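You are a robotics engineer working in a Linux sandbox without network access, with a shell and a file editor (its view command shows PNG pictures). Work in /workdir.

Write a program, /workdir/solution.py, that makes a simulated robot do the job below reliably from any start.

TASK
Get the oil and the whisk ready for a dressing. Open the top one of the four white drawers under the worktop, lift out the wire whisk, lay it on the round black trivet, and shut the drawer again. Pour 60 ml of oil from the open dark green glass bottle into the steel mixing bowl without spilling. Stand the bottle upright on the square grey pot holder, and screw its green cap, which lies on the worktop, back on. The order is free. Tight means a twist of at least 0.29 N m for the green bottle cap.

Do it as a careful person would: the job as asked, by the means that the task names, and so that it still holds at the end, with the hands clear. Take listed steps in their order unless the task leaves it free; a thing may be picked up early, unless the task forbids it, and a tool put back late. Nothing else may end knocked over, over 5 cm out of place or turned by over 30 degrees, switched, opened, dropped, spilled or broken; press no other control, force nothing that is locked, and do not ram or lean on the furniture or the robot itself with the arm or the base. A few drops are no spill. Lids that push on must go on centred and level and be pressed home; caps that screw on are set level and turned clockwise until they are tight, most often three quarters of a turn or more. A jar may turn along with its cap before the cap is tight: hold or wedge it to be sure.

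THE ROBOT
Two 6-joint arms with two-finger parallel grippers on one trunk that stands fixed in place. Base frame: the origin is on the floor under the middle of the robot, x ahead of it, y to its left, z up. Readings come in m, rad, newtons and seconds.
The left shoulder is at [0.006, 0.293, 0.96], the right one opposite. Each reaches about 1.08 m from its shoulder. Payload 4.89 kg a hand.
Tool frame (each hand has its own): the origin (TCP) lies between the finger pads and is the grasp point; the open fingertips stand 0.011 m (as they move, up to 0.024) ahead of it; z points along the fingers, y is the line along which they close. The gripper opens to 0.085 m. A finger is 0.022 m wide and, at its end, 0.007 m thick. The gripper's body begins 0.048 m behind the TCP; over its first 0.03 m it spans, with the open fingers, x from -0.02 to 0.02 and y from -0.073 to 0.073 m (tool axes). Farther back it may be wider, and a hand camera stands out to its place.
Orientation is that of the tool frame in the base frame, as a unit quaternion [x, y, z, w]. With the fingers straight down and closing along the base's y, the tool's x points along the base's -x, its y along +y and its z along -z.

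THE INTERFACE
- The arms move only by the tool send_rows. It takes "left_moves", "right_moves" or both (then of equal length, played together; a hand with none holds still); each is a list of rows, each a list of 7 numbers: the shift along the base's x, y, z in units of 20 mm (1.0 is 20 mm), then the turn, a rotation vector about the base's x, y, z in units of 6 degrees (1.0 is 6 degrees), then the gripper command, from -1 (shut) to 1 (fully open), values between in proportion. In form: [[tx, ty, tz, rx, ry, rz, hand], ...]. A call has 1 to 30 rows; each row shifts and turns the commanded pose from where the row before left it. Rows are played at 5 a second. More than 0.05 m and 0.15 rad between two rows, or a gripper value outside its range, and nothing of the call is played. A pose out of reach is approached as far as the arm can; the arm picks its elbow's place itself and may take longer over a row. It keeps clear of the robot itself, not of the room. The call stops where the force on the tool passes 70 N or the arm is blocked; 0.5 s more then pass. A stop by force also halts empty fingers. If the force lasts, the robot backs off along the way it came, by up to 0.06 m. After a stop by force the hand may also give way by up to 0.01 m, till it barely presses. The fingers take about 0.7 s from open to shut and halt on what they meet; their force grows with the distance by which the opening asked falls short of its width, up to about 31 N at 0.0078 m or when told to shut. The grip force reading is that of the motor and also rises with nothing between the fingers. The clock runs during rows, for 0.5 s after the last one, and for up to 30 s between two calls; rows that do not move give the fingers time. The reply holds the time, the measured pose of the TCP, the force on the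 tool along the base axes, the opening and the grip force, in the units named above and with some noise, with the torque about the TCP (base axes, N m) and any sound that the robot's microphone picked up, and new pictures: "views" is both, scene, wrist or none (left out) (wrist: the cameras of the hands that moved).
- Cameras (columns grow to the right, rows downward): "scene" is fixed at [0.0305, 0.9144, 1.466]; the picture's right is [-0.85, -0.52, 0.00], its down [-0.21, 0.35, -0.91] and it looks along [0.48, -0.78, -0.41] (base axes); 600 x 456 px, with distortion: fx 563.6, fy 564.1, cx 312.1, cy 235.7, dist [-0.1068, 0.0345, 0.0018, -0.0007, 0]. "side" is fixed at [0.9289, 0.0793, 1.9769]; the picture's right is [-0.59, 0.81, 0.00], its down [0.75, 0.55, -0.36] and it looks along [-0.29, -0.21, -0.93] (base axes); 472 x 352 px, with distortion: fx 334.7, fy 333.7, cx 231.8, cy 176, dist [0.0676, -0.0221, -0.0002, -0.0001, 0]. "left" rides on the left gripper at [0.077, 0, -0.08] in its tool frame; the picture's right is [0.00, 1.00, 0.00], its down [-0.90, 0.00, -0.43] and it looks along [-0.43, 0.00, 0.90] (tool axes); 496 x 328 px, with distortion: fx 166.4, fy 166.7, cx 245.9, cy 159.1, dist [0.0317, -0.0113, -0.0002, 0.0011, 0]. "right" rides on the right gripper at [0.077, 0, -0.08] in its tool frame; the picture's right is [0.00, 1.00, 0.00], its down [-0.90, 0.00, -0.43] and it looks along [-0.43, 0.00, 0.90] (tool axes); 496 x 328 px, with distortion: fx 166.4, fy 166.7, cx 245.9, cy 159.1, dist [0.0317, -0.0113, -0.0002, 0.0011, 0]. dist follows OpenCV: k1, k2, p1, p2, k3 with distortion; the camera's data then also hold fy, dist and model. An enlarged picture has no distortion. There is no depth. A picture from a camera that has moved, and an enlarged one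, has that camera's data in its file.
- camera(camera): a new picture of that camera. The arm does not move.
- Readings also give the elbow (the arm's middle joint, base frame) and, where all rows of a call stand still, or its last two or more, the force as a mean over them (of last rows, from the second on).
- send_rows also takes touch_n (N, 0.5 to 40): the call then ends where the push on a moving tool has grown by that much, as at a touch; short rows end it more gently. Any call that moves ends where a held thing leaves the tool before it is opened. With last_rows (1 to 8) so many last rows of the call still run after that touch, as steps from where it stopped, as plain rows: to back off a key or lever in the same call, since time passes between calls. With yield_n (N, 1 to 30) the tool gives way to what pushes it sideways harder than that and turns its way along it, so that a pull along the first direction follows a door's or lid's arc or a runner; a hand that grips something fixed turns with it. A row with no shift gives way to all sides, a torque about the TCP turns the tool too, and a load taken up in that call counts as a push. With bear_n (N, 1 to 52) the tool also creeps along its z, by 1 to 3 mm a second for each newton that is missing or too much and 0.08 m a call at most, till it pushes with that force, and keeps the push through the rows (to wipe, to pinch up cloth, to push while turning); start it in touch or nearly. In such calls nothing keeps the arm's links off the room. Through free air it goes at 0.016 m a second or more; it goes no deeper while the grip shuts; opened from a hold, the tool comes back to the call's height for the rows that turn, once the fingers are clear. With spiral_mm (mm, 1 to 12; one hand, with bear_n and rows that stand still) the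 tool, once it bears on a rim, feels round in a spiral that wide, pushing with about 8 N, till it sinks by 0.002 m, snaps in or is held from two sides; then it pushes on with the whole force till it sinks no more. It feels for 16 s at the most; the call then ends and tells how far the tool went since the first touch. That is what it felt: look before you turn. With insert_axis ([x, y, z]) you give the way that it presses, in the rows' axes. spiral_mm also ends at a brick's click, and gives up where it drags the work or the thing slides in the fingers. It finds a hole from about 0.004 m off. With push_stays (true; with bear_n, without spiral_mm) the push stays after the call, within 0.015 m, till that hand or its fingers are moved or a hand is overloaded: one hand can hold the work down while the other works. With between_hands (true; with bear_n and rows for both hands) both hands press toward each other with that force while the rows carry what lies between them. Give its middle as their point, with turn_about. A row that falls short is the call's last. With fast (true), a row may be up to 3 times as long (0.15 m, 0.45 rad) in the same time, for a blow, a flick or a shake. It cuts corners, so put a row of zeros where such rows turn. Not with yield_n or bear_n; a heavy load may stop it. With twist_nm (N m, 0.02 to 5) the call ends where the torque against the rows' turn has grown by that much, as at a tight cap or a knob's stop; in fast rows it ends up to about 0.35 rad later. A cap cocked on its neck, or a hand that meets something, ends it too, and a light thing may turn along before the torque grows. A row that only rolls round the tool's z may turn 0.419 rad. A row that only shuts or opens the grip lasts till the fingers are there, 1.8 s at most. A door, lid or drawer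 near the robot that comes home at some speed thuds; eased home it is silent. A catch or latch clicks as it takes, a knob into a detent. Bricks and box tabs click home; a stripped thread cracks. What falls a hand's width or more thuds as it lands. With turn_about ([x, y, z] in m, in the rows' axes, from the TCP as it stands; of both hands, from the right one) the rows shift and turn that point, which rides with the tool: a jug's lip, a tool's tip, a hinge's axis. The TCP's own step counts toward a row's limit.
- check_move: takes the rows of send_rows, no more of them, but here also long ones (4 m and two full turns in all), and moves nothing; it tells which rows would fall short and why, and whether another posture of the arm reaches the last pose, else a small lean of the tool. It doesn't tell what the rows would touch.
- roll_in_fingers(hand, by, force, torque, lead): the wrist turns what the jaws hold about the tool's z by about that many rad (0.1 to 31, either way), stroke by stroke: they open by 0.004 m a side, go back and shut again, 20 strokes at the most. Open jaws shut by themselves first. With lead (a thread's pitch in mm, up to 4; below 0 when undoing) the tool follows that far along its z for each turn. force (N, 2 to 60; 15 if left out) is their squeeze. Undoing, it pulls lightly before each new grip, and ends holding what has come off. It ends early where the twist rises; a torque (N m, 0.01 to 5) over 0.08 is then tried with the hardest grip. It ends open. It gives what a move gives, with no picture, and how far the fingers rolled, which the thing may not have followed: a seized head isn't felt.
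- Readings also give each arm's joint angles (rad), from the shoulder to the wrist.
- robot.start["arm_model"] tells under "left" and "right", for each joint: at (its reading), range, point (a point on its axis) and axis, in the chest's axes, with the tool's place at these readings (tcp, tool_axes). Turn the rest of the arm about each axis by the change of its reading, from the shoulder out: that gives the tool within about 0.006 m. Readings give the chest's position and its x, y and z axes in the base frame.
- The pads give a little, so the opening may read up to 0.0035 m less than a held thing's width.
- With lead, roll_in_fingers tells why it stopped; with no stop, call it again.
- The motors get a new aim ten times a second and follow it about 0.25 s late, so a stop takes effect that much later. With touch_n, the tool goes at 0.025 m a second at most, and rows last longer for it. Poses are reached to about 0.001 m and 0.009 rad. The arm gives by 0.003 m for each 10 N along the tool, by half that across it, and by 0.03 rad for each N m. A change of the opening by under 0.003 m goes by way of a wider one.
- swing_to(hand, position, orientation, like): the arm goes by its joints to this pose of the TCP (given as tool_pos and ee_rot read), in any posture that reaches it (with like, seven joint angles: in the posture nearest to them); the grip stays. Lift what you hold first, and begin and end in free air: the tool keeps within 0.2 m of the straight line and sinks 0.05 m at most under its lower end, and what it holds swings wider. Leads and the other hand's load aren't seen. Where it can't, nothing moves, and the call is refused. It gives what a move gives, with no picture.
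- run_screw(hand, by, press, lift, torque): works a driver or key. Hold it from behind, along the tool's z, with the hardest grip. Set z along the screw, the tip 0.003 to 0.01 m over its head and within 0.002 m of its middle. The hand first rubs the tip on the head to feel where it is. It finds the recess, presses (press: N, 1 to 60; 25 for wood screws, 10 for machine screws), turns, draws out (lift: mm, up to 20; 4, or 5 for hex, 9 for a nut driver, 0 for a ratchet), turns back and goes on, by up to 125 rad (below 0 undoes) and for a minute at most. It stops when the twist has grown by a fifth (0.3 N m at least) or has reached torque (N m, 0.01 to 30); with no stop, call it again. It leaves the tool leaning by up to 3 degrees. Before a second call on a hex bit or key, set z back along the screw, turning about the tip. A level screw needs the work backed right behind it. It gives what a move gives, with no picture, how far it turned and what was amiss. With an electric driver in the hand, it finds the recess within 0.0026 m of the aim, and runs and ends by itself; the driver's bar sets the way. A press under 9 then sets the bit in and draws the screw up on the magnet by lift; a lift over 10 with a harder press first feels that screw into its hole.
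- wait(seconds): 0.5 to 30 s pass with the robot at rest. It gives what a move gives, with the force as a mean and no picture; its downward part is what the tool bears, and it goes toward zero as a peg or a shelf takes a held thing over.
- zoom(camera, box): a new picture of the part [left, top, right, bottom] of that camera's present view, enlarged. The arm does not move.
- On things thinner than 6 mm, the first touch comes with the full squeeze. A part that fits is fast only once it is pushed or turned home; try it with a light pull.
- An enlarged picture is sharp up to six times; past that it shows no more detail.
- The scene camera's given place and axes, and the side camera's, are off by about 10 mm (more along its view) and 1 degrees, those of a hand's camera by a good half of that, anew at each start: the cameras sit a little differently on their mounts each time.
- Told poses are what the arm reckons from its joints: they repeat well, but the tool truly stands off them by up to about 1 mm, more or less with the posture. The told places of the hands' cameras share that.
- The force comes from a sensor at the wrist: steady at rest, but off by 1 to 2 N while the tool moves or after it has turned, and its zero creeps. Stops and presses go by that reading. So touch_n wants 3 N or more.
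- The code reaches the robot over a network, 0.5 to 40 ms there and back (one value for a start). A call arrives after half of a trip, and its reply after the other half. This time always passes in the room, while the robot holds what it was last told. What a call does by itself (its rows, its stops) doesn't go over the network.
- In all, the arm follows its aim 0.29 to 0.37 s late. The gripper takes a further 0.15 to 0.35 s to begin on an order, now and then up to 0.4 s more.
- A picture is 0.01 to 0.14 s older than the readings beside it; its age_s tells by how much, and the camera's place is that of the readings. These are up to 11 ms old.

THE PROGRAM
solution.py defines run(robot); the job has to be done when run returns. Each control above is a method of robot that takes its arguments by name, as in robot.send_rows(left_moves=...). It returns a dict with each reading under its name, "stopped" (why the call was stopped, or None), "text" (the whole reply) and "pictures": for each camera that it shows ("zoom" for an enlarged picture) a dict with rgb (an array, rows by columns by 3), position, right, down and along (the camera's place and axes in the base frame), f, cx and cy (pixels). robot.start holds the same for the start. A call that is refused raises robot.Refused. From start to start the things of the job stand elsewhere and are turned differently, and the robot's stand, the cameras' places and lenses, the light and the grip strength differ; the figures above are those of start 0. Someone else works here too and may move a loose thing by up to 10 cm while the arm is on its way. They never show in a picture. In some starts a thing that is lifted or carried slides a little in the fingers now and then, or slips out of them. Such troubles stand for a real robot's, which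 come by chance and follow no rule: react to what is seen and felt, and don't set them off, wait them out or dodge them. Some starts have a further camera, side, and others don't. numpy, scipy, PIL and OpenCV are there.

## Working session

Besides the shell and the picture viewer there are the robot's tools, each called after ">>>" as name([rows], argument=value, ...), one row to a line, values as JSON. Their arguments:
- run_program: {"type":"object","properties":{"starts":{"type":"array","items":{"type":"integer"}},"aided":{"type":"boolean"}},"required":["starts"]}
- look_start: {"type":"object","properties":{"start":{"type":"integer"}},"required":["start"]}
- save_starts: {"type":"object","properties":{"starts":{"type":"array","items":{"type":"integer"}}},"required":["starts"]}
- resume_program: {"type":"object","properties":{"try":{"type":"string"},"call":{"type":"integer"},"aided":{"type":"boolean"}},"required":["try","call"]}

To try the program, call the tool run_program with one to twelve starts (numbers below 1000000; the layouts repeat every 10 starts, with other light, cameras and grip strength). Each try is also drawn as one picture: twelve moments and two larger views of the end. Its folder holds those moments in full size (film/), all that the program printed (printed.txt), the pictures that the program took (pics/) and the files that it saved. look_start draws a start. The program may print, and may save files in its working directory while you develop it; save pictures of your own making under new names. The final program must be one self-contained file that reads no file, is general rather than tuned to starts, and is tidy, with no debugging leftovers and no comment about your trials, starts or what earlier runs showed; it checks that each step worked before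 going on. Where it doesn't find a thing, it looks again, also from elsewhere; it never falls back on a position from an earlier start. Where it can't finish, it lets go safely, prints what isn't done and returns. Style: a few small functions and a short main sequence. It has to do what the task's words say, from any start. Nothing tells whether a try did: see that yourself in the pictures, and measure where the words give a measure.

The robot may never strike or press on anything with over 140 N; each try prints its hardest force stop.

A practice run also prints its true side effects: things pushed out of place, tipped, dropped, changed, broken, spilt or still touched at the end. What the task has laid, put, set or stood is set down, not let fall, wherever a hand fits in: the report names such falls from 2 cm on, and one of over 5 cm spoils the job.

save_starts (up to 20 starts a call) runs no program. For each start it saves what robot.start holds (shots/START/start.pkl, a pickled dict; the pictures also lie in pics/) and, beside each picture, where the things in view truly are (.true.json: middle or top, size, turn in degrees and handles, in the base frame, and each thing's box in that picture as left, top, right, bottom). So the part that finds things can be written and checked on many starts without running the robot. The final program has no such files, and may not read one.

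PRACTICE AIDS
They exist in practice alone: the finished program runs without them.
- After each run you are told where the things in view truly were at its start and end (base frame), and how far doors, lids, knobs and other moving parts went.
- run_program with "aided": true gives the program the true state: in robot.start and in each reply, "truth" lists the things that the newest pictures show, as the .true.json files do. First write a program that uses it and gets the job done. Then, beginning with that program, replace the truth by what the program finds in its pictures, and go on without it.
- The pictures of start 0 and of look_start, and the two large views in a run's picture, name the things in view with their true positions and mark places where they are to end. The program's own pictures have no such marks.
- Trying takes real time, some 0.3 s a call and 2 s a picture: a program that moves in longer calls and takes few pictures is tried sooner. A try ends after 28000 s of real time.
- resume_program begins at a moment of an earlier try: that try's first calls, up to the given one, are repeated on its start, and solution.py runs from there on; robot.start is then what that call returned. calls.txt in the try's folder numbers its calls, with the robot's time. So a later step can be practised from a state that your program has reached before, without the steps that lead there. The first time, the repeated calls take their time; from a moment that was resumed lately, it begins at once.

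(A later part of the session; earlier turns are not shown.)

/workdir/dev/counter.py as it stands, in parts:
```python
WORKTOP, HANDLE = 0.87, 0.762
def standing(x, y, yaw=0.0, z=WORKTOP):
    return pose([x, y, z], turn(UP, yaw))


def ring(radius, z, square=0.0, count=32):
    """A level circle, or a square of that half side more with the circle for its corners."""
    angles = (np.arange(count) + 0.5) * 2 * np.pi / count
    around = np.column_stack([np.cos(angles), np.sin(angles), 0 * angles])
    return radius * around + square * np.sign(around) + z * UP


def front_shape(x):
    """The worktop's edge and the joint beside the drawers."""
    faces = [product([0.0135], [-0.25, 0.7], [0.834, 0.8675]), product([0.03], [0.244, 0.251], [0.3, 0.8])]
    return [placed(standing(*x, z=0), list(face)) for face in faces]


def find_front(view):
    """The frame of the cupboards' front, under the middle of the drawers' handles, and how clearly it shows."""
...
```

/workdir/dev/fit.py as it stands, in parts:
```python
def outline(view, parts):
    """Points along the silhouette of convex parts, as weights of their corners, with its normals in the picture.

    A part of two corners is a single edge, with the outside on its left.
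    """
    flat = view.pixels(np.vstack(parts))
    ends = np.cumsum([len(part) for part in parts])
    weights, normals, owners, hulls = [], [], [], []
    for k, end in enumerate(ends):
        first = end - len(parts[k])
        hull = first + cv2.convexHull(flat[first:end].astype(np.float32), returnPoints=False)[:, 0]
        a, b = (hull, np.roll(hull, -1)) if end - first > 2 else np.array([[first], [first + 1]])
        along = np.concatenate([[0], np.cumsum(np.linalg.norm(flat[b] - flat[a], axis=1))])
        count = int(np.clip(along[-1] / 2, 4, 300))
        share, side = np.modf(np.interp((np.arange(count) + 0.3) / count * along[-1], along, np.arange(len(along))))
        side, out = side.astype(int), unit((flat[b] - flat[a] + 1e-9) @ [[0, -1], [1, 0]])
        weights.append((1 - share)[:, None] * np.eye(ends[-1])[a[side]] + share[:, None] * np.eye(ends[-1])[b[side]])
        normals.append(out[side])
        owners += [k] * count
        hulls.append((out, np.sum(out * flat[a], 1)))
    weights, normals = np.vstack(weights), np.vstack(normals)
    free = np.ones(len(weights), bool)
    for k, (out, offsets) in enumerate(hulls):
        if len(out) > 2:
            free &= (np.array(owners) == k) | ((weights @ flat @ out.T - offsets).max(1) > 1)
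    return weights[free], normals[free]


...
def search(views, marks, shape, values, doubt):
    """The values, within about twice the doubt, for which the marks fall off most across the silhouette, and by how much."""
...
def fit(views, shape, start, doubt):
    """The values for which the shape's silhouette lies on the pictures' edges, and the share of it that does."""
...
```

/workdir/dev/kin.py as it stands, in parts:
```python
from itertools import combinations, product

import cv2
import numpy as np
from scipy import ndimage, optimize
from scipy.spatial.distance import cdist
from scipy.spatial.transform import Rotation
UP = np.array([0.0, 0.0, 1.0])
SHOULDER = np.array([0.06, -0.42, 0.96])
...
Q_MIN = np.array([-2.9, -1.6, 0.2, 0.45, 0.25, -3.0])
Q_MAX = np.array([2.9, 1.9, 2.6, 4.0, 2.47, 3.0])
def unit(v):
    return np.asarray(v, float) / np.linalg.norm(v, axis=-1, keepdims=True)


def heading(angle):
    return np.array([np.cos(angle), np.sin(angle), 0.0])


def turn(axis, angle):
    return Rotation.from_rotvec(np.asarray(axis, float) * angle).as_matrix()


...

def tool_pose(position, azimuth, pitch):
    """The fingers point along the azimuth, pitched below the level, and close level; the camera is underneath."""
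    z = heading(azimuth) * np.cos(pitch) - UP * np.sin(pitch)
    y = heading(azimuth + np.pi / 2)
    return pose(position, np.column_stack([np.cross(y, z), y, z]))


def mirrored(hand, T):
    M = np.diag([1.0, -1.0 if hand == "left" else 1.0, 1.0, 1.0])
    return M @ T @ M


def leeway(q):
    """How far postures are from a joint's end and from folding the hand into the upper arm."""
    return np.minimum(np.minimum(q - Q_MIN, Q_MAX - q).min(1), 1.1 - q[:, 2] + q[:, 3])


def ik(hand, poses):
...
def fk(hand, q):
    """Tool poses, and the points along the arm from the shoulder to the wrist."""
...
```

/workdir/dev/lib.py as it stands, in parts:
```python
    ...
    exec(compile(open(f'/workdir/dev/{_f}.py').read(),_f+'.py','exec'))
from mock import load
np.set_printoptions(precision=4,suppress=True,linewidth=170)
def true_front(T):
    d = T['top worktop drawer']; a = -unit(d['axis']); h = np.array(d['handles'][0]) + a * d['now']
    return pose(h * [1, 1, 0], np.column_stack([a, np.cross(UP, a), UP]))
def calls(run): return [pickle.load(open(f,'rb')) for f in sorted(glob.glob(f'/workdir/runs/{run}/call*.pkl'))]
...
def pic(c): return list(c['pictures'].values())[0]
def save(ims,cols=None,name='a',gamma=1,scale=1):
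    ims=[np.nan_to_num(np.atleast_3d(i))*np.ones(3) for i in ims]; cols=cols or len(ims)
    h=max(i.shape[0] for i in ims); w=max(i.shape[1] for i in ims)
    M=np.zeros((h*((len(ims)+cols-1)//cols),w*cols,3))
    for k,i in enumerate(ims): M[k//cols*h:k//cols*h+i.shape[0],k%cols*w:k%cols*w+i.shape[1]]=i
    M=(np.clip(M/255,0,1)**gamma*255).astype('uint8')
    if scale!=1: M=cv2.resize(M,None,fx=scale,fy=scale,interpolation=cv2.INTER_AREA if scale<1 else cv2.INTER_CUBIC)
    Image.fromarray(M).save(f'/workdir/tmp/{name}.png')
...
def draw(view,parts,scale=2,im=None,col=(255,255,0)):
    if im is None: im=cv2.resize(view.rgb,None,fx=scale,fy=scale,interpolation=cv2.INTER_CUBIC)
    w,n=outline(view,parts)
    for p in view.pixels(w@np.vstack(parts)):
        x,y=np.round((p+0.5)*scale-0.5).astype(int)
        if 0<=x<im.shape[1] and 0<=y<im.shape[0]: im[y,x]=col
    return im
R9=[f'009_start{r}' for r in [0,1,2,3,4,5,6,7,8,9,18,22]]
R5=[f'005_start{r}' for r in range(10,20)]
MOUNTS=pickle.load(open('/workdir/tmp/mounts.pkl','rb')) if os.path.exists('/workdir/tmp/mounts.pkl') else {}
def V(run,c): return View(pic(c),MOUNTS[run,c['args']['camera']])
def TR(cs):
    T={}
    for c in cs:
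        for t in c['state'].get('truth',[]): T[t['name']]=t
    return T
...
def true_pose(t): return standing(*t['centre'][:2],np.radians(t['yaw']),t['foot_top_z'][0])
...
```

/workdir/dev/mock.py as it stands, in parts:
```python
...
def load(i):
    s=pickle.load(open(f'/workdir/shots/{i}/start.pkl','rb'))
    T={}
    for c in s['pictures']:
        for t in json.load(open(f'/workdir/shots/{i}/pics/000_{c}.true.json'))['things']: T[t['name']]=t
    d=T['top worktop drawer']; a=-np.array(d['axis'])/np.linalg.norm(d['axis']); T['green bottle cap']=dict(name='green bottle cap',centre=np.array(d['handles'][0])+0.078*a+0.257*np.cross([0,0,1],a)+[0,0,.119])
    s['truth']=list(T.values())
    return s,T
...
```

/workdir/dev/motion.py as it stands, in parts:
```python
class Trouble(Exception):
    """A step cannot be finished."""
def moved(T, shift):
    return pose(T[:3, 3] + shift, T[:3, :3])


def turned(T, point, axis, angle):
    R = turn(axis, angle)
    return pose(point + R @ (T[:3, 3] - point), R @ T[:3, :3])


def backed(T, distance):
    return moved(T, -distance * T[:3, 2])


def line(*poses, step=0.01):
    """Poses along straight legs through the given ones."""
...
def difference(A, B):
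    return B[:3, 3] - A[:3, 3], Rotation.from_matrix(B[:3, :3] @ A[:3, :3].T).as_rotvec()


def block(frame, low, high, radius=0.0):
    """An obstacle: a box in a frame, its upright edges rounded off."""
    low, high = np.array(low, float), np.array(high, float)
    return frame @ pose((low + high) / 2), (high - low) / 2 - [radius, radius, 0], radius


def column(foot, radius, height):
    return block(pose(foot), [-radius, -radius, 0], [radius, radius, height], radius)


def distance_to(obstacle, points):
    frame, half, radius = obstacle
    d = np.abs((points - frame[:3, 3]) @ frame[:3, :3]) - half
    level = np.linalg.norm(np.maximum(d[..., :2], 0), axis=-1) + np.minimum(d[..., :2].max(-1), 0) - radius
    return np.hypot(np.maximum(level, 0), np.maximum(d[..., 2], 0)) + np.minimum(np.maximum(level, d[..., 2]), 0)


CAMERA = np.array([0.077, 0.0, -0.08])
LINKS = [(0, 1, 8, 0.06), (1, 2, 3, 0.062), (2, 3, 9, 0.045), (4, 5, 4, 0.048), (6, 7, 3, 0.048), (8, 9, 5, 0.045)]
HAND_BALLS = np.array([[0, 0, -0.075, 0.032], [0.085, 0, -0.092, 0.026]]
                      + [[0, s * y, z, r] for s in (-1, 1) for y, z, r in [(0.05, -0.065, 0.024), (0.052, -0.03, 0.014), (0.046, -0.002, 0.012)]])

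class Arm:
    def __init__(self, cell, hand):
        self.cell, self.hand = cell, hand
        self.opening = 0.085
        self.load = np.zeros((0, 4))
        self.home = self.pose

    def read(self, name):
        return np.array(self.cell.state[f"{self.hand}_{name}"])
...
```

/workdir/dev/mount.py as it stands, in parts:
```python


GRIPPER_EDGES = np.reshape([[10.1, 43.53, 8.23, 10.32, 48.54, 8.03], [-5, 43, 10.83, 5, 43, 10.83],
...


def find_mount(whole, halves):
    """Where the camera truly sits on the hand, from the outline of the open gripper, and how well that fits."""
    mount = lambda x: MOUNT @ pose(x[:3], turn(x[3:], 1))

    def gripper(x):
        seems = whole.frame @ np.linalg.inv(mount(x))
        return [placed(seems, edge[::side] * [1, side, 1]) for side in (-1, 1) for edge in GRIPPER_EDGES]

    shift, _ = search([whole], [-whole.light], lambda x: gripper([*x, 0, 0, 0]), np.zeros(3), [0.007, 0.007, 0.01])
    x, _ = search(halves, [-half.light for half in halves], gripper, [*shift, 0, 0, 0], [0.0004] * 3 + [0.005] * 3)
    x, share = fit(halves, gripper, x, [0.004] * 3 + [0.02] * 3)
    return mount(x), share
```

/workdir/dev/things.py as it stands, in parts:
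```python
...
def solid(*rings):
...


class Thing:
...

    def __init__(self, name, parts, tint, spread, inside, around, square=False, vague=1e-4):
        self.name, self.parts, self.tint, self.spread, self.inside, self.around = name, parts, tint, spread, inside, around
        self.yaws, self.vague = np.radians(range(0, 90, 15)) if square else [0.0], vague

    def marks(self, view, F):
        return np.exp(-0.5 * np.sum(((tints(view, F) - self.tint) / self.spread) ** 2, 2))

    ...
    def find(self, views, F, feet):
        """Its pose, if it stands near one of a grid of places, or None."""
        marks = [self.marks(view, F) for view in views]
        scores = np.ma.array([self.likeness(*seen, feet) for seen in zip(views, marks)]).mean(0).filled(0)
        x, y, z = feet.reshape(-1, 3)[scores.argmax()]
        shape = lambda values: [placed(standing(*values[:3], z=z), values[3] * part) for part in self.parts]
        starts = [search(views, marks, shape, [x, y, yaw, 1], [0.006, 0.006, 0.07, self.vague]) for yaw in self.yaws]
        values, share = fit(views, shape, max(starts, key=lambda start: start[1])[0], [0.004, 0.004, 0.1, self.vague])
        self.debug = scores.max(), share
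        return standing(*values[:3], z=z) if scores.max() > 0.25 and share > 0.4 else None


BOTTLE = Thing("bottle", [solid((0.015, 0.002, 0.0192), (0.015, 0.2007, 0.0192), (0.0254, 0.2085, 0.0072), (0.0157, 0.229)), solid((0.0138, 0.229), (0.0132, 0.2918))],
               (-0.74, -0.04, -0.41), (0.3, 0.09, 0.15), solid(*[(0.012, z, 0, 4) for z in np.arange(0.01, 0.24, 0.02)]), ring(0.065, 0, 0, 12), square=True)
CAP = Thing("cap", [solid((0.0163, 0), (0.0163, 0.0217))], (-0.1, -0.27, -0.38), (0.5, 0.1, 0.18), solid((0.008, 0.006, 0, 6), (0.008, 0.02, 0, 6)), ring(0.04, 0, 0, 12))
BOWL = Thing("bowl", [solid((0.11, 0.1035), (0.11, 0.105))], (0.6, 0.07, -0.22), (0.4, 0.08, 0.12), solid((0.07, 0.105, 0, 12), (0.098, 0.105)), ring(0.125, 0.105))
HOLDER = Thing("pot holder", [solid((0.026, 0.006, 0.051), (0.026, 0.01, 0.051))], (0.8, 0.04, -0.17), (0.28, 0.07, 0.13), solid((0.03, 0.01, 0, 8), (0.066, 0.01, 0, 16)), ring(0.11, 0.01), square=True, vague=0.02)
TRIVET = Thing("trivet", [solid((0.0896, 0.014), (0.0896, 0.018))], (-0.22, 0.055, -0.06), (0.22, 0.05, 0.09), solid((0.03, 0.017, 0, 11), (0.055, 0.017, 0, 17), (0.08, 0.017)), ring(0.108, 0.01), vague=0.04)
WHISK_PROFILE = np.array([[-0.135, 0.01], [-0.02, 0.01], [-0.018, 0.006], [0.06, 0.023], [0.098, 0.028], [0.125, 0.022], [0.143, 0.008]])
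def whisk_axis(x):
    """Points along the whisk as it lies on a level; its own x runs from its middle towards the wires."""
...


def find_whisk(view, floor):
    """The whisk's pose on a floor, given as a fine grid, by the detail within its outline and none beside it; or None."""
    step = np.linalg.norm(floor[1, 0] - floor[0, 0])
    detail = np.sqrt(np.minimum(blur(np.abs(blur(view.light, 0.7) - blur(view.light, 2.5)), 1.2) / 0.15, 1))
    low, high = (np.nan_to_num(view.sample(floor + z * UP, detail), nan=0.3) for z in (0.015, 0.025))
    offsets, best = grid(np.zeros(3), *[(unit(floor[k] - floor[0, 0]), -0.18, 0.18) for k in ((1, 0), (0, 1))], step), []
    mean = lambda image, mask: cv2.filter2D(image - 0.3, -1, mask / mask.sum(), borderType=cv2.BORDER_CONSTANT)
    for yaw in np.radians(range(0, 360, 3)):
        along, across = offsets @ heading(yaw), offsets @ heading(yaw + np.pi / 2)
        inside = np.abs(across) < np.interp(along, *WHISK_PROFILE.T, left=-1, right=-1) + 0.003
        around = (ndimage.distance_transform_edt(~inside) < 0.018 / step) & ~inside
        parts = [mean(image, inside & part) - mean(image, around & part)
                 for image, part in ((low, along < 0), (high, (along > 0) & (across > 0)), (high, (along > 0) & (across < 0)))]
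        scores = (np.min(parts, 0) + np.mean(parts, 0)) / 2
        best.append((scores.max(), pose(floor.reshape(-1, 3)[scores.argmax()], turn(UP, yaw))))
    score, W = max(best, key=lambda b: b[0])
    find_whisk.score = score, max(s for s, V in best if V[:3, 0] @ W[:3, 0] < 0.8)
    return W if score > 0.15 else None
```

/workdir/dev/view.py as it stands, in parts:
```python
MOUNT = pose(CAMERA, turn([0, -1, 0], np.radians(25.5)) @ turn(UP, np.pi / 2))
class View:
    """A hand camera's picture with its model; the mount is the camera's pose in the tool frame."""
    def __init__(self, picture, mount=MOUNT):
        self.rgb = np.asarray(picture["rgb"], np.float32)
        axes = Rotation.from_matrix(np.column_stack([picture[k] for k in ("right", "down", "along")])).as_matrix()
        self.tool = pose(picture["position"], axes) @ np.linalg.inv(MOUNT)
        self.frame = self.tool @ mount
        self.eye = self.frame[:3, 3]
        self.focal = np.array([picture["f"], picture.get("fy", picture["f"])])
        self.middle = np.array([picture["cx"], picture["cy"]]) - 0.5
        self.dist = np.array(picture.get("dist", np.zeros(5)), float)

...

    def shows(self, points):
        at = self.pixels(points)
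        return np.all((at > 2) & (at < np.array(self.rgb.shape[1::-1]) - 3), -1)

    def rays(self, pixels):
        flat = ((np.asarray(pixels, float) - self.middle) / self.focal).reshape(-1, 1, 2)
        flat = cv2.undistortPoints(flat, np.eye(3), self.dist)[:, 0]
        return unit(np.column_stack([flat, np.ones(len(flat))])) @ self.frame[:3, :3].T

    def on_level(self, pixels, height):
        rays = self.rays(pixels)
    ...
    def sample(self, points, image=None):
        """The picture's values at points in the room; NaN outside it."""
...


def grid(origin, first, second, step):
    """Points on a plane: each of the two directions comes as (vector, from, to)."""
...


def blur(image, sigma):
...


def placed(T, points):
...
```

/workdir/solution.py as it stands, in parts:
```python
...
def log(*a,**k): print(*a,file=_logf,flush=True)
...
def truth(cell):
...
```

View /workdir/tmp/a.png

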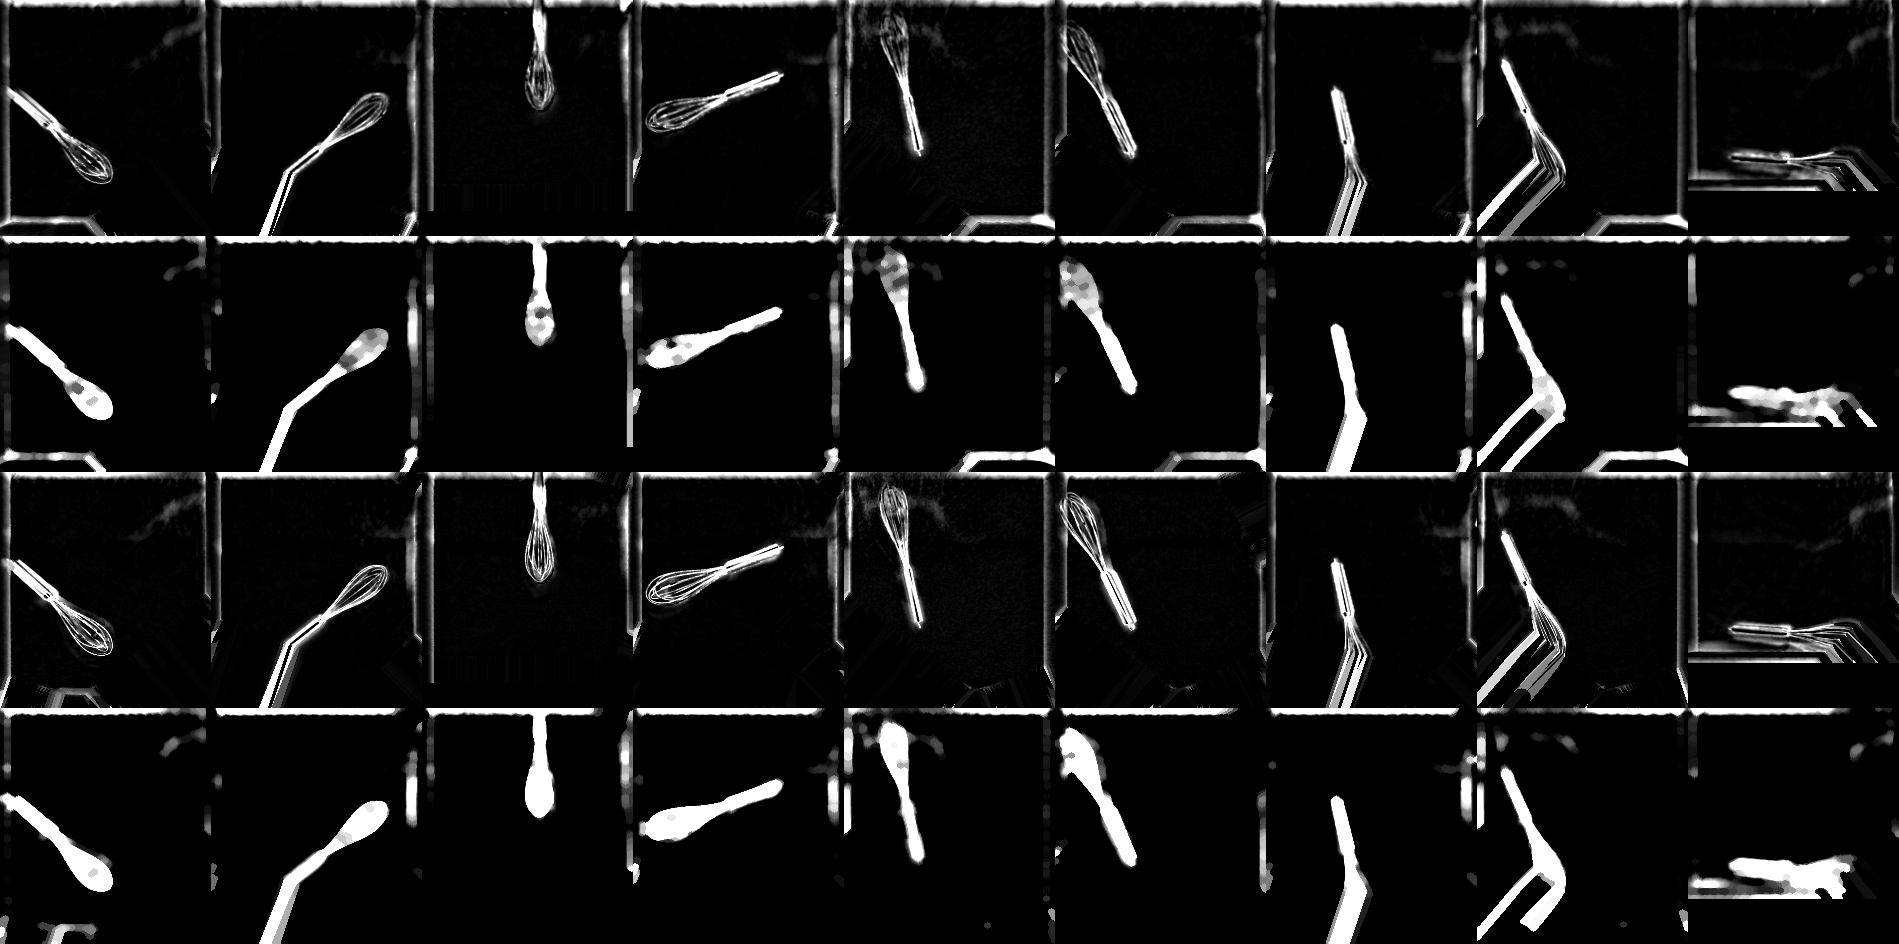

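```bash
cd /workdir/dev && cat > t2.py <<'E'
from lib import *
ims=[]
for s in (1,4):
    cs=calls(f'007_start{s}'); z=[c for c in cs if c['args'].get('camera') in('left','right')]
    for c in z:
        v=V(f'009_start{s}',c); T=TR([c])
        if 'box' in c['args']:
            cap=T['green bottle cap']; b=T['olive oil bottle']; top=np.array(b['centre'])+.146*UP
            print(cap,b,v.focal)
            ims.append(draw(v,[placed(true_pose(cap),CAP.parts[0]),placed(true_pose(b),BOTTLE.parts[1])],1)[::-1,::-1])
        elif c is z[1] or c is z[3]: ims.append(v.rgb[::-1,::-1])
save(ims,4,gamma=.7)
E
python3 t2.py; grep -h "stopped\|touch" ../runs/00[78]*/log.txt | cut -c1-250 | head -5
```

```text
{'name': 'green bottle cap', 'centre': [0.771, 0.143, 1.193], 'size': [0.033, 0.033, 0.022], 'yaw': 26.0, 'tilt': 0, 'foot_top_z': [1.181, 1.204]} {'name': 'olive oil bottle', 'centre': [0.771, 0.144, 1.027], 'size': [0.07, 0.07, 0.292], 'yaw': 148.0, 'tilt': 0, 'foot_top_z': [0.88, 1.173]} [623.7 623.7]
{'name': 'green bottle cap', 'centre': [0.771, 0.143, 1.184], 'size': [0.033, 0.033, 0.022], 'yaw': 26.0, 'tilt': 0, 'foot_top_z': [1.172, 1.195]} {'name': 'olive oil bottle', 'centre': [0.77, 0.144, 1.027], 'size': [0.07, 0.07, 0.292], 'yaw': 148.0, 'tilt': 0, 'foot_top_z': [0.88, 1.173]} [584.5 584.5]
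{'name': 'green bottle cap', 'centre': [0.727, 0.26, 1.192], 'size': [0.033, 0.033, 0.022], 'yaw': -65.0, 'tilt': 0, 'foot_top_z': [1.181, 1.203]} {'name': 'olive oil bottle', 'centre': [0.727, 0.26, 1.027], 'size': [0.07, 0.07, 0.292], 'yaw': 50.0, 'tilt': 1, 'foot_top_z': [0.88, 1.173]} [623.7 623.7]
{'name': 'green bottle cap', 'centre': [0.727, 0.26, 1.183], 'size': [0.033, 0.033, 0.022], 'yaw': -65.0, 'tilt': 1, 'foot_top_z': [1.172, 1.195]} {'name': 'olive oil bottle', 'centre': [0.727, 0.26, 1.027], 'size': [0.07, 0.07, 0.292], 'yaw': 50.0, 'tilt': 1, 'foot_top_z': [0.88, 1.173]} [584.5 584.5]
#8 18.8 send l 11 [0.8094, -0.1469, 1.0062] [-0.5, 0.4, -3.6] [-0.03, 0.01, 0.07] 0.0695 stopped in row 9 (left hand): the force on the tool changed by as much as was asked; the commanded pose now lies on the row's line, as far along as the tool got 
#8 23.1 send l 11 [0.7725, 0.1471, 1.0054] [0.1, -0.5, -3.5] [-0.06, 0.0, 0.1] 0.0696 stopped in row 10 (left hand): the force on the tool changed by as much as was asked; the commanded pose now lies on the row's line, as far along as the tool got st
#32 62.8 send l 18 [0.7689, 0.1421, 1.1981] [-0.3, 0.5, 0.4] [-0.05, 0.04, -0.01] 0.0329 stopped in row 8 (left hand): the force on the tool changed by as much as was asked; the commanded pose now lies on the row's line, as far along as the tool got 
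#8 22.9 send l 11 [0.7239, 0.2641, 1.0066] [-0.8, 0.5, -5.9] [-0.09, -0.12, -0.03] 0.0696 stopped in row 9 (left hand): the force on the tool changed by as much as was asked; the commanded pose now lies on the row's line, as far along as the tool got
#32 60.8 send l 18 [0.7266, 0.26, 1.1969] [-0.8, 0.5, 0.4] [-0.04, 0.04, 0.0] 0.0332 stopped in row 8 (left hand): the force on the tool changed by as much as was asked; the commanded pose now lies on the row's line, as far along as the tool got stop
```

View /workdir/tmp/a.png

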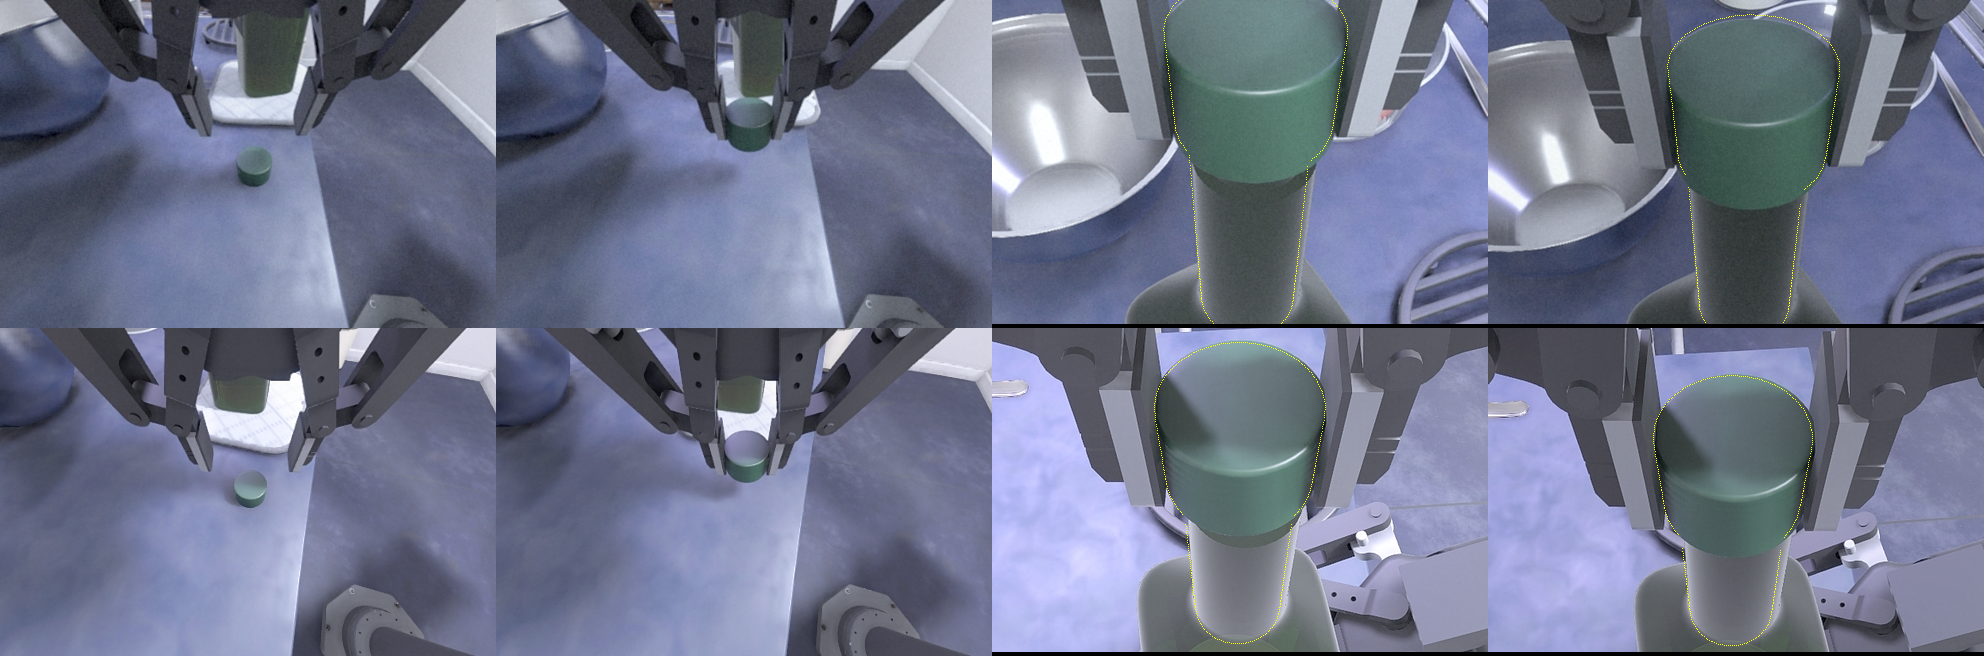

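```bash
cd /workdir/dev && cp motion.py old/motion0.py && python3 - <<'E'
s=open('motion.py').read()
s=s[:s.index("class Arm:")].rstrip()+"\n"
open('motion.py','w').write(s)
s=open('things.py').read()
s=s[:s.index("def find_whisk")]+'''def find_whisk(view, floor, contrast):
    """The whisk's pose on a floor, given as a fine grid, against which it is lighter or darker by the contrast; or None."""
    step = np.linalg.norm(floor[1, 0] - floor[0, 0])
    marks = view.sample(floor + 0.02 * UP, blur(view.light, 0.6)) / contrast
    seen = np.isfinite(marks)
    marks = marks[tuple(ndimage.distance_transform_edt(~seen, return_distances=False, return_indices=True))]
    for operation, size in ((cv2.MORPH_TOPHAT, 0.034), (cv2.MORPH_CLOSE, 0.014), (cv2.MORPH_OPEN, 0.014)):
        marks = cv2.morphologyEx(marks, operation, cv2.getStructuringElement(cv2.MORPH_ELLIPSE, [round(size / step)] * 2))
    marks = np.where(seen, np.clip(marks - 0.3, 0, 1) - 0.3, 0)
    offsets, found = grid(np.zeros(3), *[(unit(floor[k] - floor[0, 0]), -0.17, 0.17) for k in ((1, 0), (0, 1))], step), []
    for yaw in np.radians(range(0, 360, 2)):
        inside = np.abs(offsets @ heading(yaw + np.pi / 2)) < np.interp(offsets @ heading(yaw), *WHISK_PROFILE.T, left=-1, right=-1)
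        around = (cv2.distanceTransform(np.uint8(~inside), cv2.DIST_L2, 3) < 0.016 / step) & ~inside
        scores = cv2.filter2D(marks, -1, inside / inside.sum() - around / around.sum(), borderType=cv2.BORDER_CONSTANT)
        found.append((scores.max(), pose(floor.reshape(-1, 3)[scores.argmax()], turn(UP, yaw))))
    score, W = max(found, key=lambda f: f[0])
    log("whisk", score, max(s for s, V in found if V[:3, 0] @ W[:3, 0] < 0.8), W[:3, 3], np.degrees(yaw_of(W)))
    return W if score > 0.45 else None
'''
s=s.replace("        self.debug = scores.max(), share\n","        log(self.name, len(views), round(scores.max(), 2), round(share, 2), values)\n")
s=s.replace("spread, inside, around, square","spread, inside, around, square").replace('''    def marks(self''','''    def columns(self, place):
        return [column(place[:3, 3], np.linalg.norm(part[:, :2], axis=1).max(), part[:, 2].max()) for part in self.parts]

    def marks(self''')
open('things.py','w').write(s)
s=open('mount.py').read()
a=s.index("    shift, _ = search");b=s.index("    x, _ = search")
s=s[:a]+'''    shifted = lambda shift: gripper([*shift, 0, 0, 0])
    shift, _ = max((search([whole], [-whole.light], shifted, [0, 0, z], [0.007, 0.007, 0.003]) for z in np.linspace(-0.016, 0.016, 5)), key=lambda f: f[1])
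'''+s[b:]
open('mount.py','w').write(s)
s=open('kin.py').read()
s=s.replace('''def tool_pose''','''def yaw_of(T):
    return np.arctan2(T[1, 0], T[0, 0])


def tool_pose''').replace("combinations, ","").replace("import numpy as np\n","import numpy as np\nfrom numpy.linalg import inv, norm\n").replace("ndimage, optimize","ndimage")
open('kin.py','w').write(s)
s=open('view.py').read()
a=s.index("    def shows");b=s.index("    def rays")
s=s[:a]+'''    def shows(self, points):
        return np.isfinite(self.sample(points, self.rgb[..., 0]))

    def blank(self, centres, radii):
        """Take what lies behind these balls out of the picture."""
        rows, columns = np.mgrid[1.5:self.rgb.shape[0]:4, 1.5:self.rgb.shape[1]:4]
        hidden = behind(self.eye, self.eye + 2 * self.rays(np.dstack([columns, rows])), centres, radii)
        self.rgb[cv2.resize(np.uint8(hidden.reshape(rows.shape)), self.rgb.shape[1::-1]) > 0] = np.nan

'''+s[b:]
s=s.replace('np.asarray(picture["rgb"], np.float32)','np.array(picture["rgb"], np.float32)')
s+='''

def behind(eye, points, centres, radii):
    """Which of the points the balls hide from the eye."""
    along = np.clip(unit(points - eye) @ (centres - eye).T, 0, norm(points - eye, axis=1)[:, None])
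    return np.any(np.sum((centres - eye) ** 2, 1) - along ** 2 < radii ** 2, 1)
'''
open('view.py','w').write(s)
E
sed -i 's/np\.linalg\.norm/norm/g; s/np\.linalg\.inv/inv/g' kin.py motion.py view.py fit.py mount.py counter.py things.py
cat > arm.py <<'E'


class Arm:
    def __init__(self, cell, hand):
        self.cell, self.hand, self.mount = cell, hand, MOUNT
        self.opening, self.way_out = OPEN, []
        self.held, self.load, self.origin = None, np.zeros((0, 4)), []

    def read(self, name):
        return np.array(self.cell.state[f"{self.hand}_{name}"])

    @property
    def joints(self):
        return np.delete(self.read("joint angles"), 2)

    @property
    def pose(self):
        return pose(self.read("tool_pos"), fk(self.hand, self.joints)[0][0, :3, :3])

    @property
    def other(self):
        return next(arm for arm in self.cell.arms if arm is not self)

    def balls(self, q, load=None, opening=None):
        """Centres, for each posture, and radii of balls that cover the arm, the hand and its load."""
        T, links = fk(self.hand, q)
        tool = np.vstack([hand_balls(max(self.opening, self.read("width")) if opening is None else opening), self.load if load is None else load])
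        centres = [np.linspace(links[:, a], links[:, b], n, axis=1) for a, b, n, _ in LINKS]
        centres.append(T[:, None, :3, 3] + np.einsum("nij,kj->nki", T[:, :3, :3], tool[:, :3]))
        return np.concatenate(centres, 1), np.concatenate([[r] * n for _, _, n, r in LINKS] + [tool[:, 3]])

    def swept(self, q=None):
        centres, radii = self.balls(self.joints if q is None else q)
        return centres.reshape(-1, 3), np.tile(radii, len(centres))

    def clearances(self, q, ignore=(), other=None, **shape):
        """For each posture the gap to the room and to the other arm, as it stands or in the given postures."""
        centres, radii = self.balls(q, **shape)
        theirs, sizes = self.other.swept(other)
        gaps = [distance_to(o, centres) for name, blocks in self.cell.obstacles.items() if name not in ignore for o in blocks]
        gaps.append((cdist(centres.reshape(-1, 3), theirs) - sizes - 0.01).min(1).reshape(len(centres), -1))
        return np.min(gaps - radii, (0, 2))

    def ease(self, poses, **options):
        """How comfortably the arm passes through the poses, in metres to spare; below zero where it can't."""
        q = ik(self.hand, poses)
        if np.isnan(q).any() or np.abs(np.diff(q, axis=0)).max(initial=0) > 1.2:
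            return -1.0
        return min(self.clearances(q, **options).min(), 0.005 + 0.1 * leeway(q).min())

    def row(self, shift=(0, 0, 0), spin=(0, 0, 0)):
        return [*(np.array(shift) / 0.02).tolist(), *(np.degrees(spin) / 6).tolist(), float(2 * self.opening / OPEN - 1)]

    def play(self, rows, **options):
        """Send the rows; tell whether the touch or twist that was asked for ended them."""
        for k in range(0, len(rows), 30):
            reply = self.cell.call("send_rows", **{self.hand + "_moves": rows[k:k + 30]}, **options)
            felt = "as was asked" in (reply["stopped"] or "")
            if self.held and self.read("width") < 0.003:
                lost, self.held, self.load = self.held, None, self.load[:0]
                raise Trouble(f"the {lost} slipped out of the {self.hand} hand")
            if reply["stopped"] and not felt or "out of reach" in reply["text"]:
                raise Trouble(f"the {self.hand} arm fell short: {reply['stopped'] or 'out of reach'}")
            if felt:
                return True
        return False

    def follow(self, path, speed, **options):
        stops = paced(path, speed)
        return self.play([self.row(*difference(A, B)) for A, B in zip(stops, stops[1:])], **options)

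    def move(self, *poses, speed=0.1, **options):
        return self.follow(line(self.pose, *poses), speed, **options)

    def grip(self, opening):
        self.opening = opening
        self.play([self.row()])
        return float(self.read("width"))

    def route(self, goal, upright=False):
        """A path of poses to the goal that keeps off the room and the other arm, or None."""
        start, end = self.joints, ik(self.hand, goal)[0]
        if np.isnan(end).any():
            return None
        first, last = self.clearances(np.array([start, end])) - 0.002
        rng = np.random.default_rng(0)
        for spread in np.linspace(0, 1, 400) if last > -0.01 else ():
            path = upright_path(self.hand, self.pose, goal, rng, spread) if upright else joint_path(self.hand, start, end, rng, spread)
            q = ik(self.hand, path[1:])
            if np.abs(np.diff(q, axis=0, prepend=[start])).max() < 0.5:
                needed = np.minimum(first + 0.03 * np.abs(q - start).max(1), last + 0.03 * np.abs(q - end).max(1))
                if np.all(self.clearances(q) >= np.minimum(needed, 0.04 - 0.025 * spread)):
                    return [self.pose, *path[1:]]
        return None

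    def go(self, *goals, upright=False):
        """Go to the first of the poses to which there is a clear way."""
        for goal in goals[:6]:
            path = self.route(goal, upright)
            if path is not None:
                return self.follow(path, 0.12 if self.held else 0.24)
        raise Trouble(f"the {self.hand} arm finds no clear way")

    def park(self):
        at = mirrored(self.hand, pose([0.38, -0.42, 1.4]))[:3, 3]
        x, y, z = placed(self.cell.front, [0.2, 0.22, WORKTOP]) - at
        self.go(*[tool_pose(at, share * np.arctan2(y, x), np.arctan2(-z, np.hypot(x, y)) + 0.08) for share in (1, 0.8, 0.5, 0)])

    def viewpoints(self, points, distances, elevations, azimuths=range(-180, 180, 10), other=None):
        """Poses, the best first, from which the points show beside the fingers; the first distances and elevations are preferred."""
        target, goals, costs = np.mean(points, 0), [], []
        for (i, distance), (j, elevation), azimuth in product(enumerate(distances), enumerate(np.radians(elevations)), np.radians(azimuths)):
            T, sight = tool_pose([0, 0, 0], azimuth, elevation + 0.14), tool_pose([0, 0, 0], azimuth, elevation)[:3, 2]
            hidden = behind(target - distance * sight, points, *self.other.swept(other)).mean()
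            for roll in np.radians([0, -40, 40, -80, 80]):
                goals.append(turned(moved(T, target - distance * sight - T[:3, :3] @ CAMERA), target, sight, roll))
                costs.append(0.6 * (i + j) + 10 * hidden if hidden < 0.5 else np.nan)
        q = ik(self.hand, goals)
        costs = costs + norm((q - self.joints) * [1, 1, 0.7, 0.5, 0.5, 0.4], axis=1)
        order = np.argsort(costs)[:np.isfinite(costs).sum()]
        return list(islice((goals[k] for k in order if self.clearances(q[k], other=other) > 0.03), 6))

    def picture(self, box=None):
        reply = self.cell.call("camera", camera=self.hand) if box is None else self.cell.call("zoom", camera=self.hand, box=[int(b) for b in box])
        return View(reply["pictures"][self.hand if box is None else "zoom"], self.mount)

    def look(self, points):
        """A picture enlarged on the points, with the arms blanked out; None where they lie outside the view."""
        lens = View(self.cell.robot.start["pictures"][self.hand], self.mount)
        pixels, size = lens.pixels(placed(lens.tool @ inv(self.pose), points)).reshape(-1, 2), lens.rgb.shape[1::-1]
        middle, half = (pixels.max(0) + pixels.min(0)) / 2, np.maximum(np.ptp(pixels, axis=0) / 2, np.divide(size, 12))
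        low, high = np.maximum(middle - half, 0), np.minimum(middle + half, size)
        if np.any(high - low < 30):
            return None
        view = self.picture([*low, *high] if np.all(high - low < np.multiply(size, 0.9)) else None)
        own = np.vstack([hand_balls(self.read("width"))[1:], self.load])
        view.blank(placed(view.tool, own[:, :3]), own[:, 3])
        view.blank(*self.other.swept())
        return view

    def seize(self, name, way_in, lift, load, widths):
        """Go in, shut the fingers on a thing, check its width and lift it."""
        self.way_out, self.spread = [inv(way_in[-1]) @ T for T in way_in[-2::-1]], self.opening
        self.move(*way_in, speed=0.07)
        if not widths[0] < self.grip(0) < widths[1]:
            raise Trouble(f"the {self.hand} hand missed the {name}")
        self.held, self.load, self.origin = name, load, [way_in[-1], *lift]
        self.cell.obstacles.pop(name, None)
        self.move(*lift, speed=0.07)

    def set_down(self, goal):
        """Lower what is held till it is borne, a little before or after the goal."""
        self.move(moved(goal, 0.02 * UP), speed=0.06)
        if not self.move(moved(goal, -0.012 * UP), speed=0.012, touch_n=5):
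            raise Trouble(f"nothing bears the {self.held}")

    def let_go(self):
        """Open the fingers and draw back the way they came in."""
        way_out, self.way_out, self.held, self.load = self.way_out, [], None, self.load[:0]
        if way_out:
            self.grip(self.spread)
            self.move(*[self.pose @ T for T in way_out])
E
python3 - <<'E'
s=open('/workdir/dev/motion.py').read()
s=s[:s.index("HAND_BALLS")]
s=s.replace("CAMERA = ","OPEN = 0.085\nCAMERA = ")
s+='''

def hand_balls(opening):
    """Balls (x, y, z, radius) that cover the camera, the palm and the fingers."""
    half, ahead = opening / 2, 0.013 * (1 - (opening / OPEN) ** 2)
    finger = [(0.036 + 0.35 * half, -0.065, 0.024), (0.016 + 0.9 * half, ahead - 0.036, 0.018), (half + 0.005, ahead - 0.014, 0.011), (half + 0.003, ahead + 0.002, 0.009)]
    return np.array([[0.085, 0, -0.092, 0.026], [0, 0, -0.08, 0.034]] + [[0, side * y, z, r] for side in (-1, 1) for y, z, r in finger])


def paced(path, speed):
    """Poses along a path, one for each row, that gather speed and lose it gently."""
    steps = np.array([np.concatenate(difference(A, B)) for A, B in zip(path, path[1:])])
    along = np.concatenate([[0], np.cumsum(np.maximum(norm(steps[:, :3], axis=1), norm(steps[:, 3:], axis=1) / 3) + 1e-9)])
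    count = int(along[-1] / (0.2 * speed)) + 2
    pace = np.minimum(np.minimum(np.arange(1, count + 1), np.arange(count, 0, -1)), 2)
    stops = [path[0]]
    for s in np.interp(np.cumsum(pace) / pace.sum() * along[-1], along, np.arange(len(path))):
        k = min(int(s), len(steps) - 1)
        stops.append(pose(path[k][:3, 3] + (s - k) * steps[k, :3], turn(steps[k, 3:], s - k) @ path[k][:3, :3]))
    return stops


def joint_path(hand, start, end, rng, spread):
    """Tool poses from one posture to another, by a random detour."""
    vias = np.linspace(start, end, 4)[1:3] + spread ** 0.5 * (rng.normal(size=6) + 0.5 * rng.normal(size=(2, 6))) * [0.6, 0.5, 0.5, 0.5, 0.3, 0]
    corners = np.vstack([start, np.clip(vias, Q_MIN + 0.01, Q_MAX - 0.01), end])
    return fk(hand, np.vstack([np.linspace(a, b, int(np.abs(b - a).max() / 0.04) + 2) for a, b in zip(corners, corners[1:])]))[0]


def upright_path(hand, start, goal, rng, spread):
    """Tool poses round the shoulder to the goal, by a random detour, turning about the vertical only."""
    base = mirrored(hand, pose(SHOULDER))[:3, 3]
    a, b = (np.array([np.hypot(x, y), np.arctan2(y, x), z]) for x, y, z in (start[:3, 3] - base, goal[:3, 3] - base))
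    spin = Rotation.from_matrix(turn(UP, a[1] - b[1]) @ goal[:3, :3] @ start[:3, :3].T).as_rotvec()
    if norm(spin) > 1.5 and rng.random() < spread:
        spin -= 2 * np.pi * unit(spin)
    bulge = spread ** 0.5 * np.array([0.2 * rng.normal(), 0.2 * rng.normal(), 0.3 * rng.random()])
    stops = ((s, *(a + s * (b - a) + np.sin(np.pi * s) * bulge)) for s in np.linspace(0, 1, 40))
    return np.array([pose(base + r * heading(angle) + z * UP, turn(UP, angle - a[1]) @ turn(spin, s) @ start[:3, :3]) for s, r, angle, z in stops])
'''
open('/workdir/dev/motion.py','w').write(s)
E
cat > cell.py <<'E'


class Cell:
    """The two arms and what is known of the room."""

    def __init__(self, robot):
        self.robot, self.state = robot, dict(robot.start)
        self.arms = [Arm(self, "left"), Arm(self, "right")]
        self.front, self.places, self.drawn, self.poured = None, {}, 0.0, 0.0
        self.obstacles = {"robot": [block(np.eye(4), [-0.15, -0.57, 0.72], [0.172, 0.57, 0.812]), column([-0.1, 0, 0], 0.04, 2.0)],
                          "unseen": [block(np.eye(4), [0.35, -2, 0], [2, 2, 1.18])]}

    def call(self, control, **arguments):
        reply = getattr(self.robot, control)(**arguments)
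        self.state.update(reply)
        return reply

    def holder(self, name):
        return next((arm for arm in self.arms if arm.held == name), None)

    def furnish(self, F):
        """The furniture, and room for whatever stands on the back of the worktop."""
        self.front = F
        self.obstacles.update(
            worktop=[block(F, [0.012, -0.27, 0.83], [0.8, 1.2, WORKTOP - 0.012]), block(F, [0.012, -0.27, 0.83], [0.03, 1.2, WORKTOP])],
            cupboards=[block(F, [0.03, -0.27, 0], [0.8, 1.2, 0.69]), block(F, [0.03, 0.25, 0], [0.8, 1.2, 0.86])],
            room=[block(F, [0.1, -0.9, 0], [0.8, -0.28, 0.9]), block(F, [0.25, -0.9, 0], [0.8, -0.3, 1]), block(F, [0.8, -2, 0], [1, 2, 3]), block(F, [-2, 1.17, 0], [1, 1.4, 3])],
            clutter=[block(F, [0.3, -0.27, 0.87], [0.8, 1.2, 0.9]), block(F, [0.3, -0.2, 0.87], [0.8, 0.04, 0.945]), block(F, [0.56, -0.27, 0.87], [0.8, 0.08, 1.06])])

    def draw(self, out):
        """Note how far out the drawer is."""
        self.drawn = out
        self.obstacles["drawer"] = [block(self.front, [0.03 - out, -0.25, 0.69], [0.06 - out, 0.25, 0.83])] + [block(self.front, [0.03 - out, u - 0.01, 0.69], [0.1, u + 0.01, 0.815]) for u in (-0.22, 0.22)]
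        self.obstacles["handle"] = [block(self.front, [-0.007 - out, -0.1, 0.75], [0.03 - out, 0.1, 0.77])]

    def put(self, thing, place):
        self.places[thing], self.obstacles[thing.name] = place, thing.columns(place)

    def around(self, place, reach, step):
        return grid(place[:3, 3], (self.front[:3, 0], -reach, reach), (self.front[:3, 1], -reach, reach), step)

    def spot(self, thing, feet):
        """Look for a thing near a grid of places from where the hands are."""
        corners = feet[::len(feet) - 1, ::feet.shape[1] - 1, None] + np.vstack(thing.parts)
        views = [view for view in (arm.look(corners) for arm in self.arms) if view]
        return thing.find(views, self.front, feet) if views else None

    def locate(self, thing):
        """Find a thing where it was, else anywhere on the worktop, else from other places."""
        last, worktop = self.places.get(thing), placed(self.front, grid(WORKTOP * UP, ([1, 0, 0], 0.02, 0.7), ([0, 1, 0], -0.25, 1.0), 0.01))
        place = None if last is None else self.spot(thing, self.around(last, 0.03, 0.005))
        for arm, u in [(None, 0), *product([arm for arm in self.arms if not arm.held], (0.2, 0.55, -0.05))]:
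            if place is not None:
                break
            if arm and (goals := arm.viewpoints(placed(self.front, [[0.2, u, WORKTOP]]), (0.55, 0.7), (50, 40))):
                arm.go(*goals)
            place = self.spot(thing, worktop)
            place = None if place is None else self.spot(thing, self.around(place, 0.03, 0.005))
        if place is None:
            raise Trouble(f"the {thing.name} isn't to be seen")
        if last is not None:
            place = place @ standing(0, 0, np.pi / 2 * np.round((yaw_of(last) - yaw_of(place)) / (np.pi / 2)), 0)
        self.put(thing, place)
        return place

    def confirm(self, thing, arm, within=0.015):
        """Look again just before the arm acts on a thing; its plan holds only if little has changed."""
        last, there = self.places[thing], arm.pose
        shift, spin = difference(last, self.locate(thing))
        if norm(shift[:2]) > within or thing is BOTTLE and norm(spin) > 0.2 or norm(difference(there, arm.pose)[0]) > 0.01:
            raise Trouble(f"the {thing.name} isn't where it was")
        return self.places[thing]


def best(options, what):
    """The rest of the option with the highest score, if that is above zero."""
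    score, *rest = max(options, key=lambda option: option[0], default=[0])
    log("plan", what, round(score, 4), [getattr(r, "hand", r) for r in rest if np.ndim(r) == 0])
    if score <= 0:
        raise Trouble(f"no arm can {what}")
    return rest


def merit(ease, enough, cost=0.0):
    """A plan's score: none without room to spare, and less for a cost."""
    return (min(ease, enough) - 0.003) * np.exp(-cost)
E
cat > survey.py <<'E'


def calibrate(arm):
    """Find the camera's mount with the fingers against the wall; give the picture of the room from there."""
    for azimuth, pitch in ((0.3, 0.87), (-0.2, 0.75), (0.7, 0.65)):
        arm.go(mirrored(arm.hand, tool_pose([0.42, -0.3, 1.38], azimuth, pitch)))
        arm.cell.call("wait", seconds=0.5)
        whole = arm.picture()
        height, width = whole.rgb.shape[:2]
        mount, share = find_mount(whole, [arm.picture([left, height / 2, left + width / 2, height]) for left in (0, width / 2)])
        log("mount", share, difference(MOUNT, mount))
        if share > 0.85:
            arm.mount = mount
            return
    raise Trouble(f"the {arm.hand} camera doesn't show its fingers clearly")


def find_counter(cell):
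    for azimuth in (None, 0.8, -0.3):
        for arm in cell.arms if azimuth else ():
            arm.go(mirrored(arm.hand, tool_pose([0.36, -0.42, 1.38], azimuth, 0.95)))
        rough, length, arm = max(((*find_front(arm.picture()), arm) for arm in cell.arms), key=lambda f: f[1])
        view = arm.look(np.vstack(front_shape(rough)))
        if view and length > 0.4:
            values, _ = search([view], [-view.light], front_shape, rough, [0.01, 0.012, 0.03])
            values, share = fit([view], front_shape, values, [0.01, 0.01, 0.03])
            log("front", rough, length, values, share)
            if share > 0.75:
                return standing(*values, z=0)
    raise Trouble("the drawers aren't to be seen")


def survey(cell):
    for arm in cell.arms:
        calibrate(arm)
    cell.furnish(find_counter(cell))
    cell.draw(0.0)
    for arm in cell.arms:
        arm.park()
    for thing in (BOTTLE, BOWL, HOLDER, TRIVET, CAP):
        cell.locate(thing)
    del cell.obstacles["unseen"]
E
sed -i 's/seems = whole.frame @ inv(mount(x))/seems = whole.frame @ inv(mount(x))/' mount.py
cat > drawer.py <<'E'


DRAWER_FLOOR = 0.729
WHISK_BALLS = np.array([[*whisk_axis(x), np.interp(x, *WHISK_PROFILE.T)] for x in np.linspace(-0.135, 0.12, 10)])


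def handle_pose(F, out, pitch, skew, side):
    at = placed(F, [-out, 0, HANDLE])
    G = tool_pose(at, yaw_of(F), pitch)
    return backed(G @ pose([0, 0, 0], turn([1, 0, 0], skew) @ turn(UP, side * np.pi / 2)), 0.006)


def handle_plans(cell, start, end):
    pitches, skews = np.radians([20, 30, 40, 50]), np.radians(range(-45, 46, 15))
    for arm, first, last, skew, side in product(cell.arms, pitches, pitches, skews, (-1, 1)):
        A, B = handle_pose(cell.front, start, first, skew, side), handle_pose(cell.front, end, last, skew, side)
        if (last - first) * (end - start) >= 0 and min(first, last) < 0.8:
            ease = arm.ease(line(backed(A, 0.035), A, B, backed(B, 0.035), step=0.08), ignore=["drawer", "handle"], opening=0.036)
            yield merit(ease, 0.012, 0.3 * abs(skew) + 0.3 * abs(last - first)), arm, A, B


def slide_drawer(cell, end):
    """Take the top drawer by its handle to so far out; the last of the way home goes by feel."""
    arm, A, B = best(handle_plans(cell, cell.drawn, end), "move the drawer")
    start, inwards = cell.drawn, cell.front[:3, 0]
    arm.opening = 0.036
    arm.go(backed(A, 0.035))
    try:
        arm.seize("handle", [backed(A, 0.035), A], [B if end else moved(B, -0.012 * inwards)], np.zeros((0, 4)), (0.006, 0.018))
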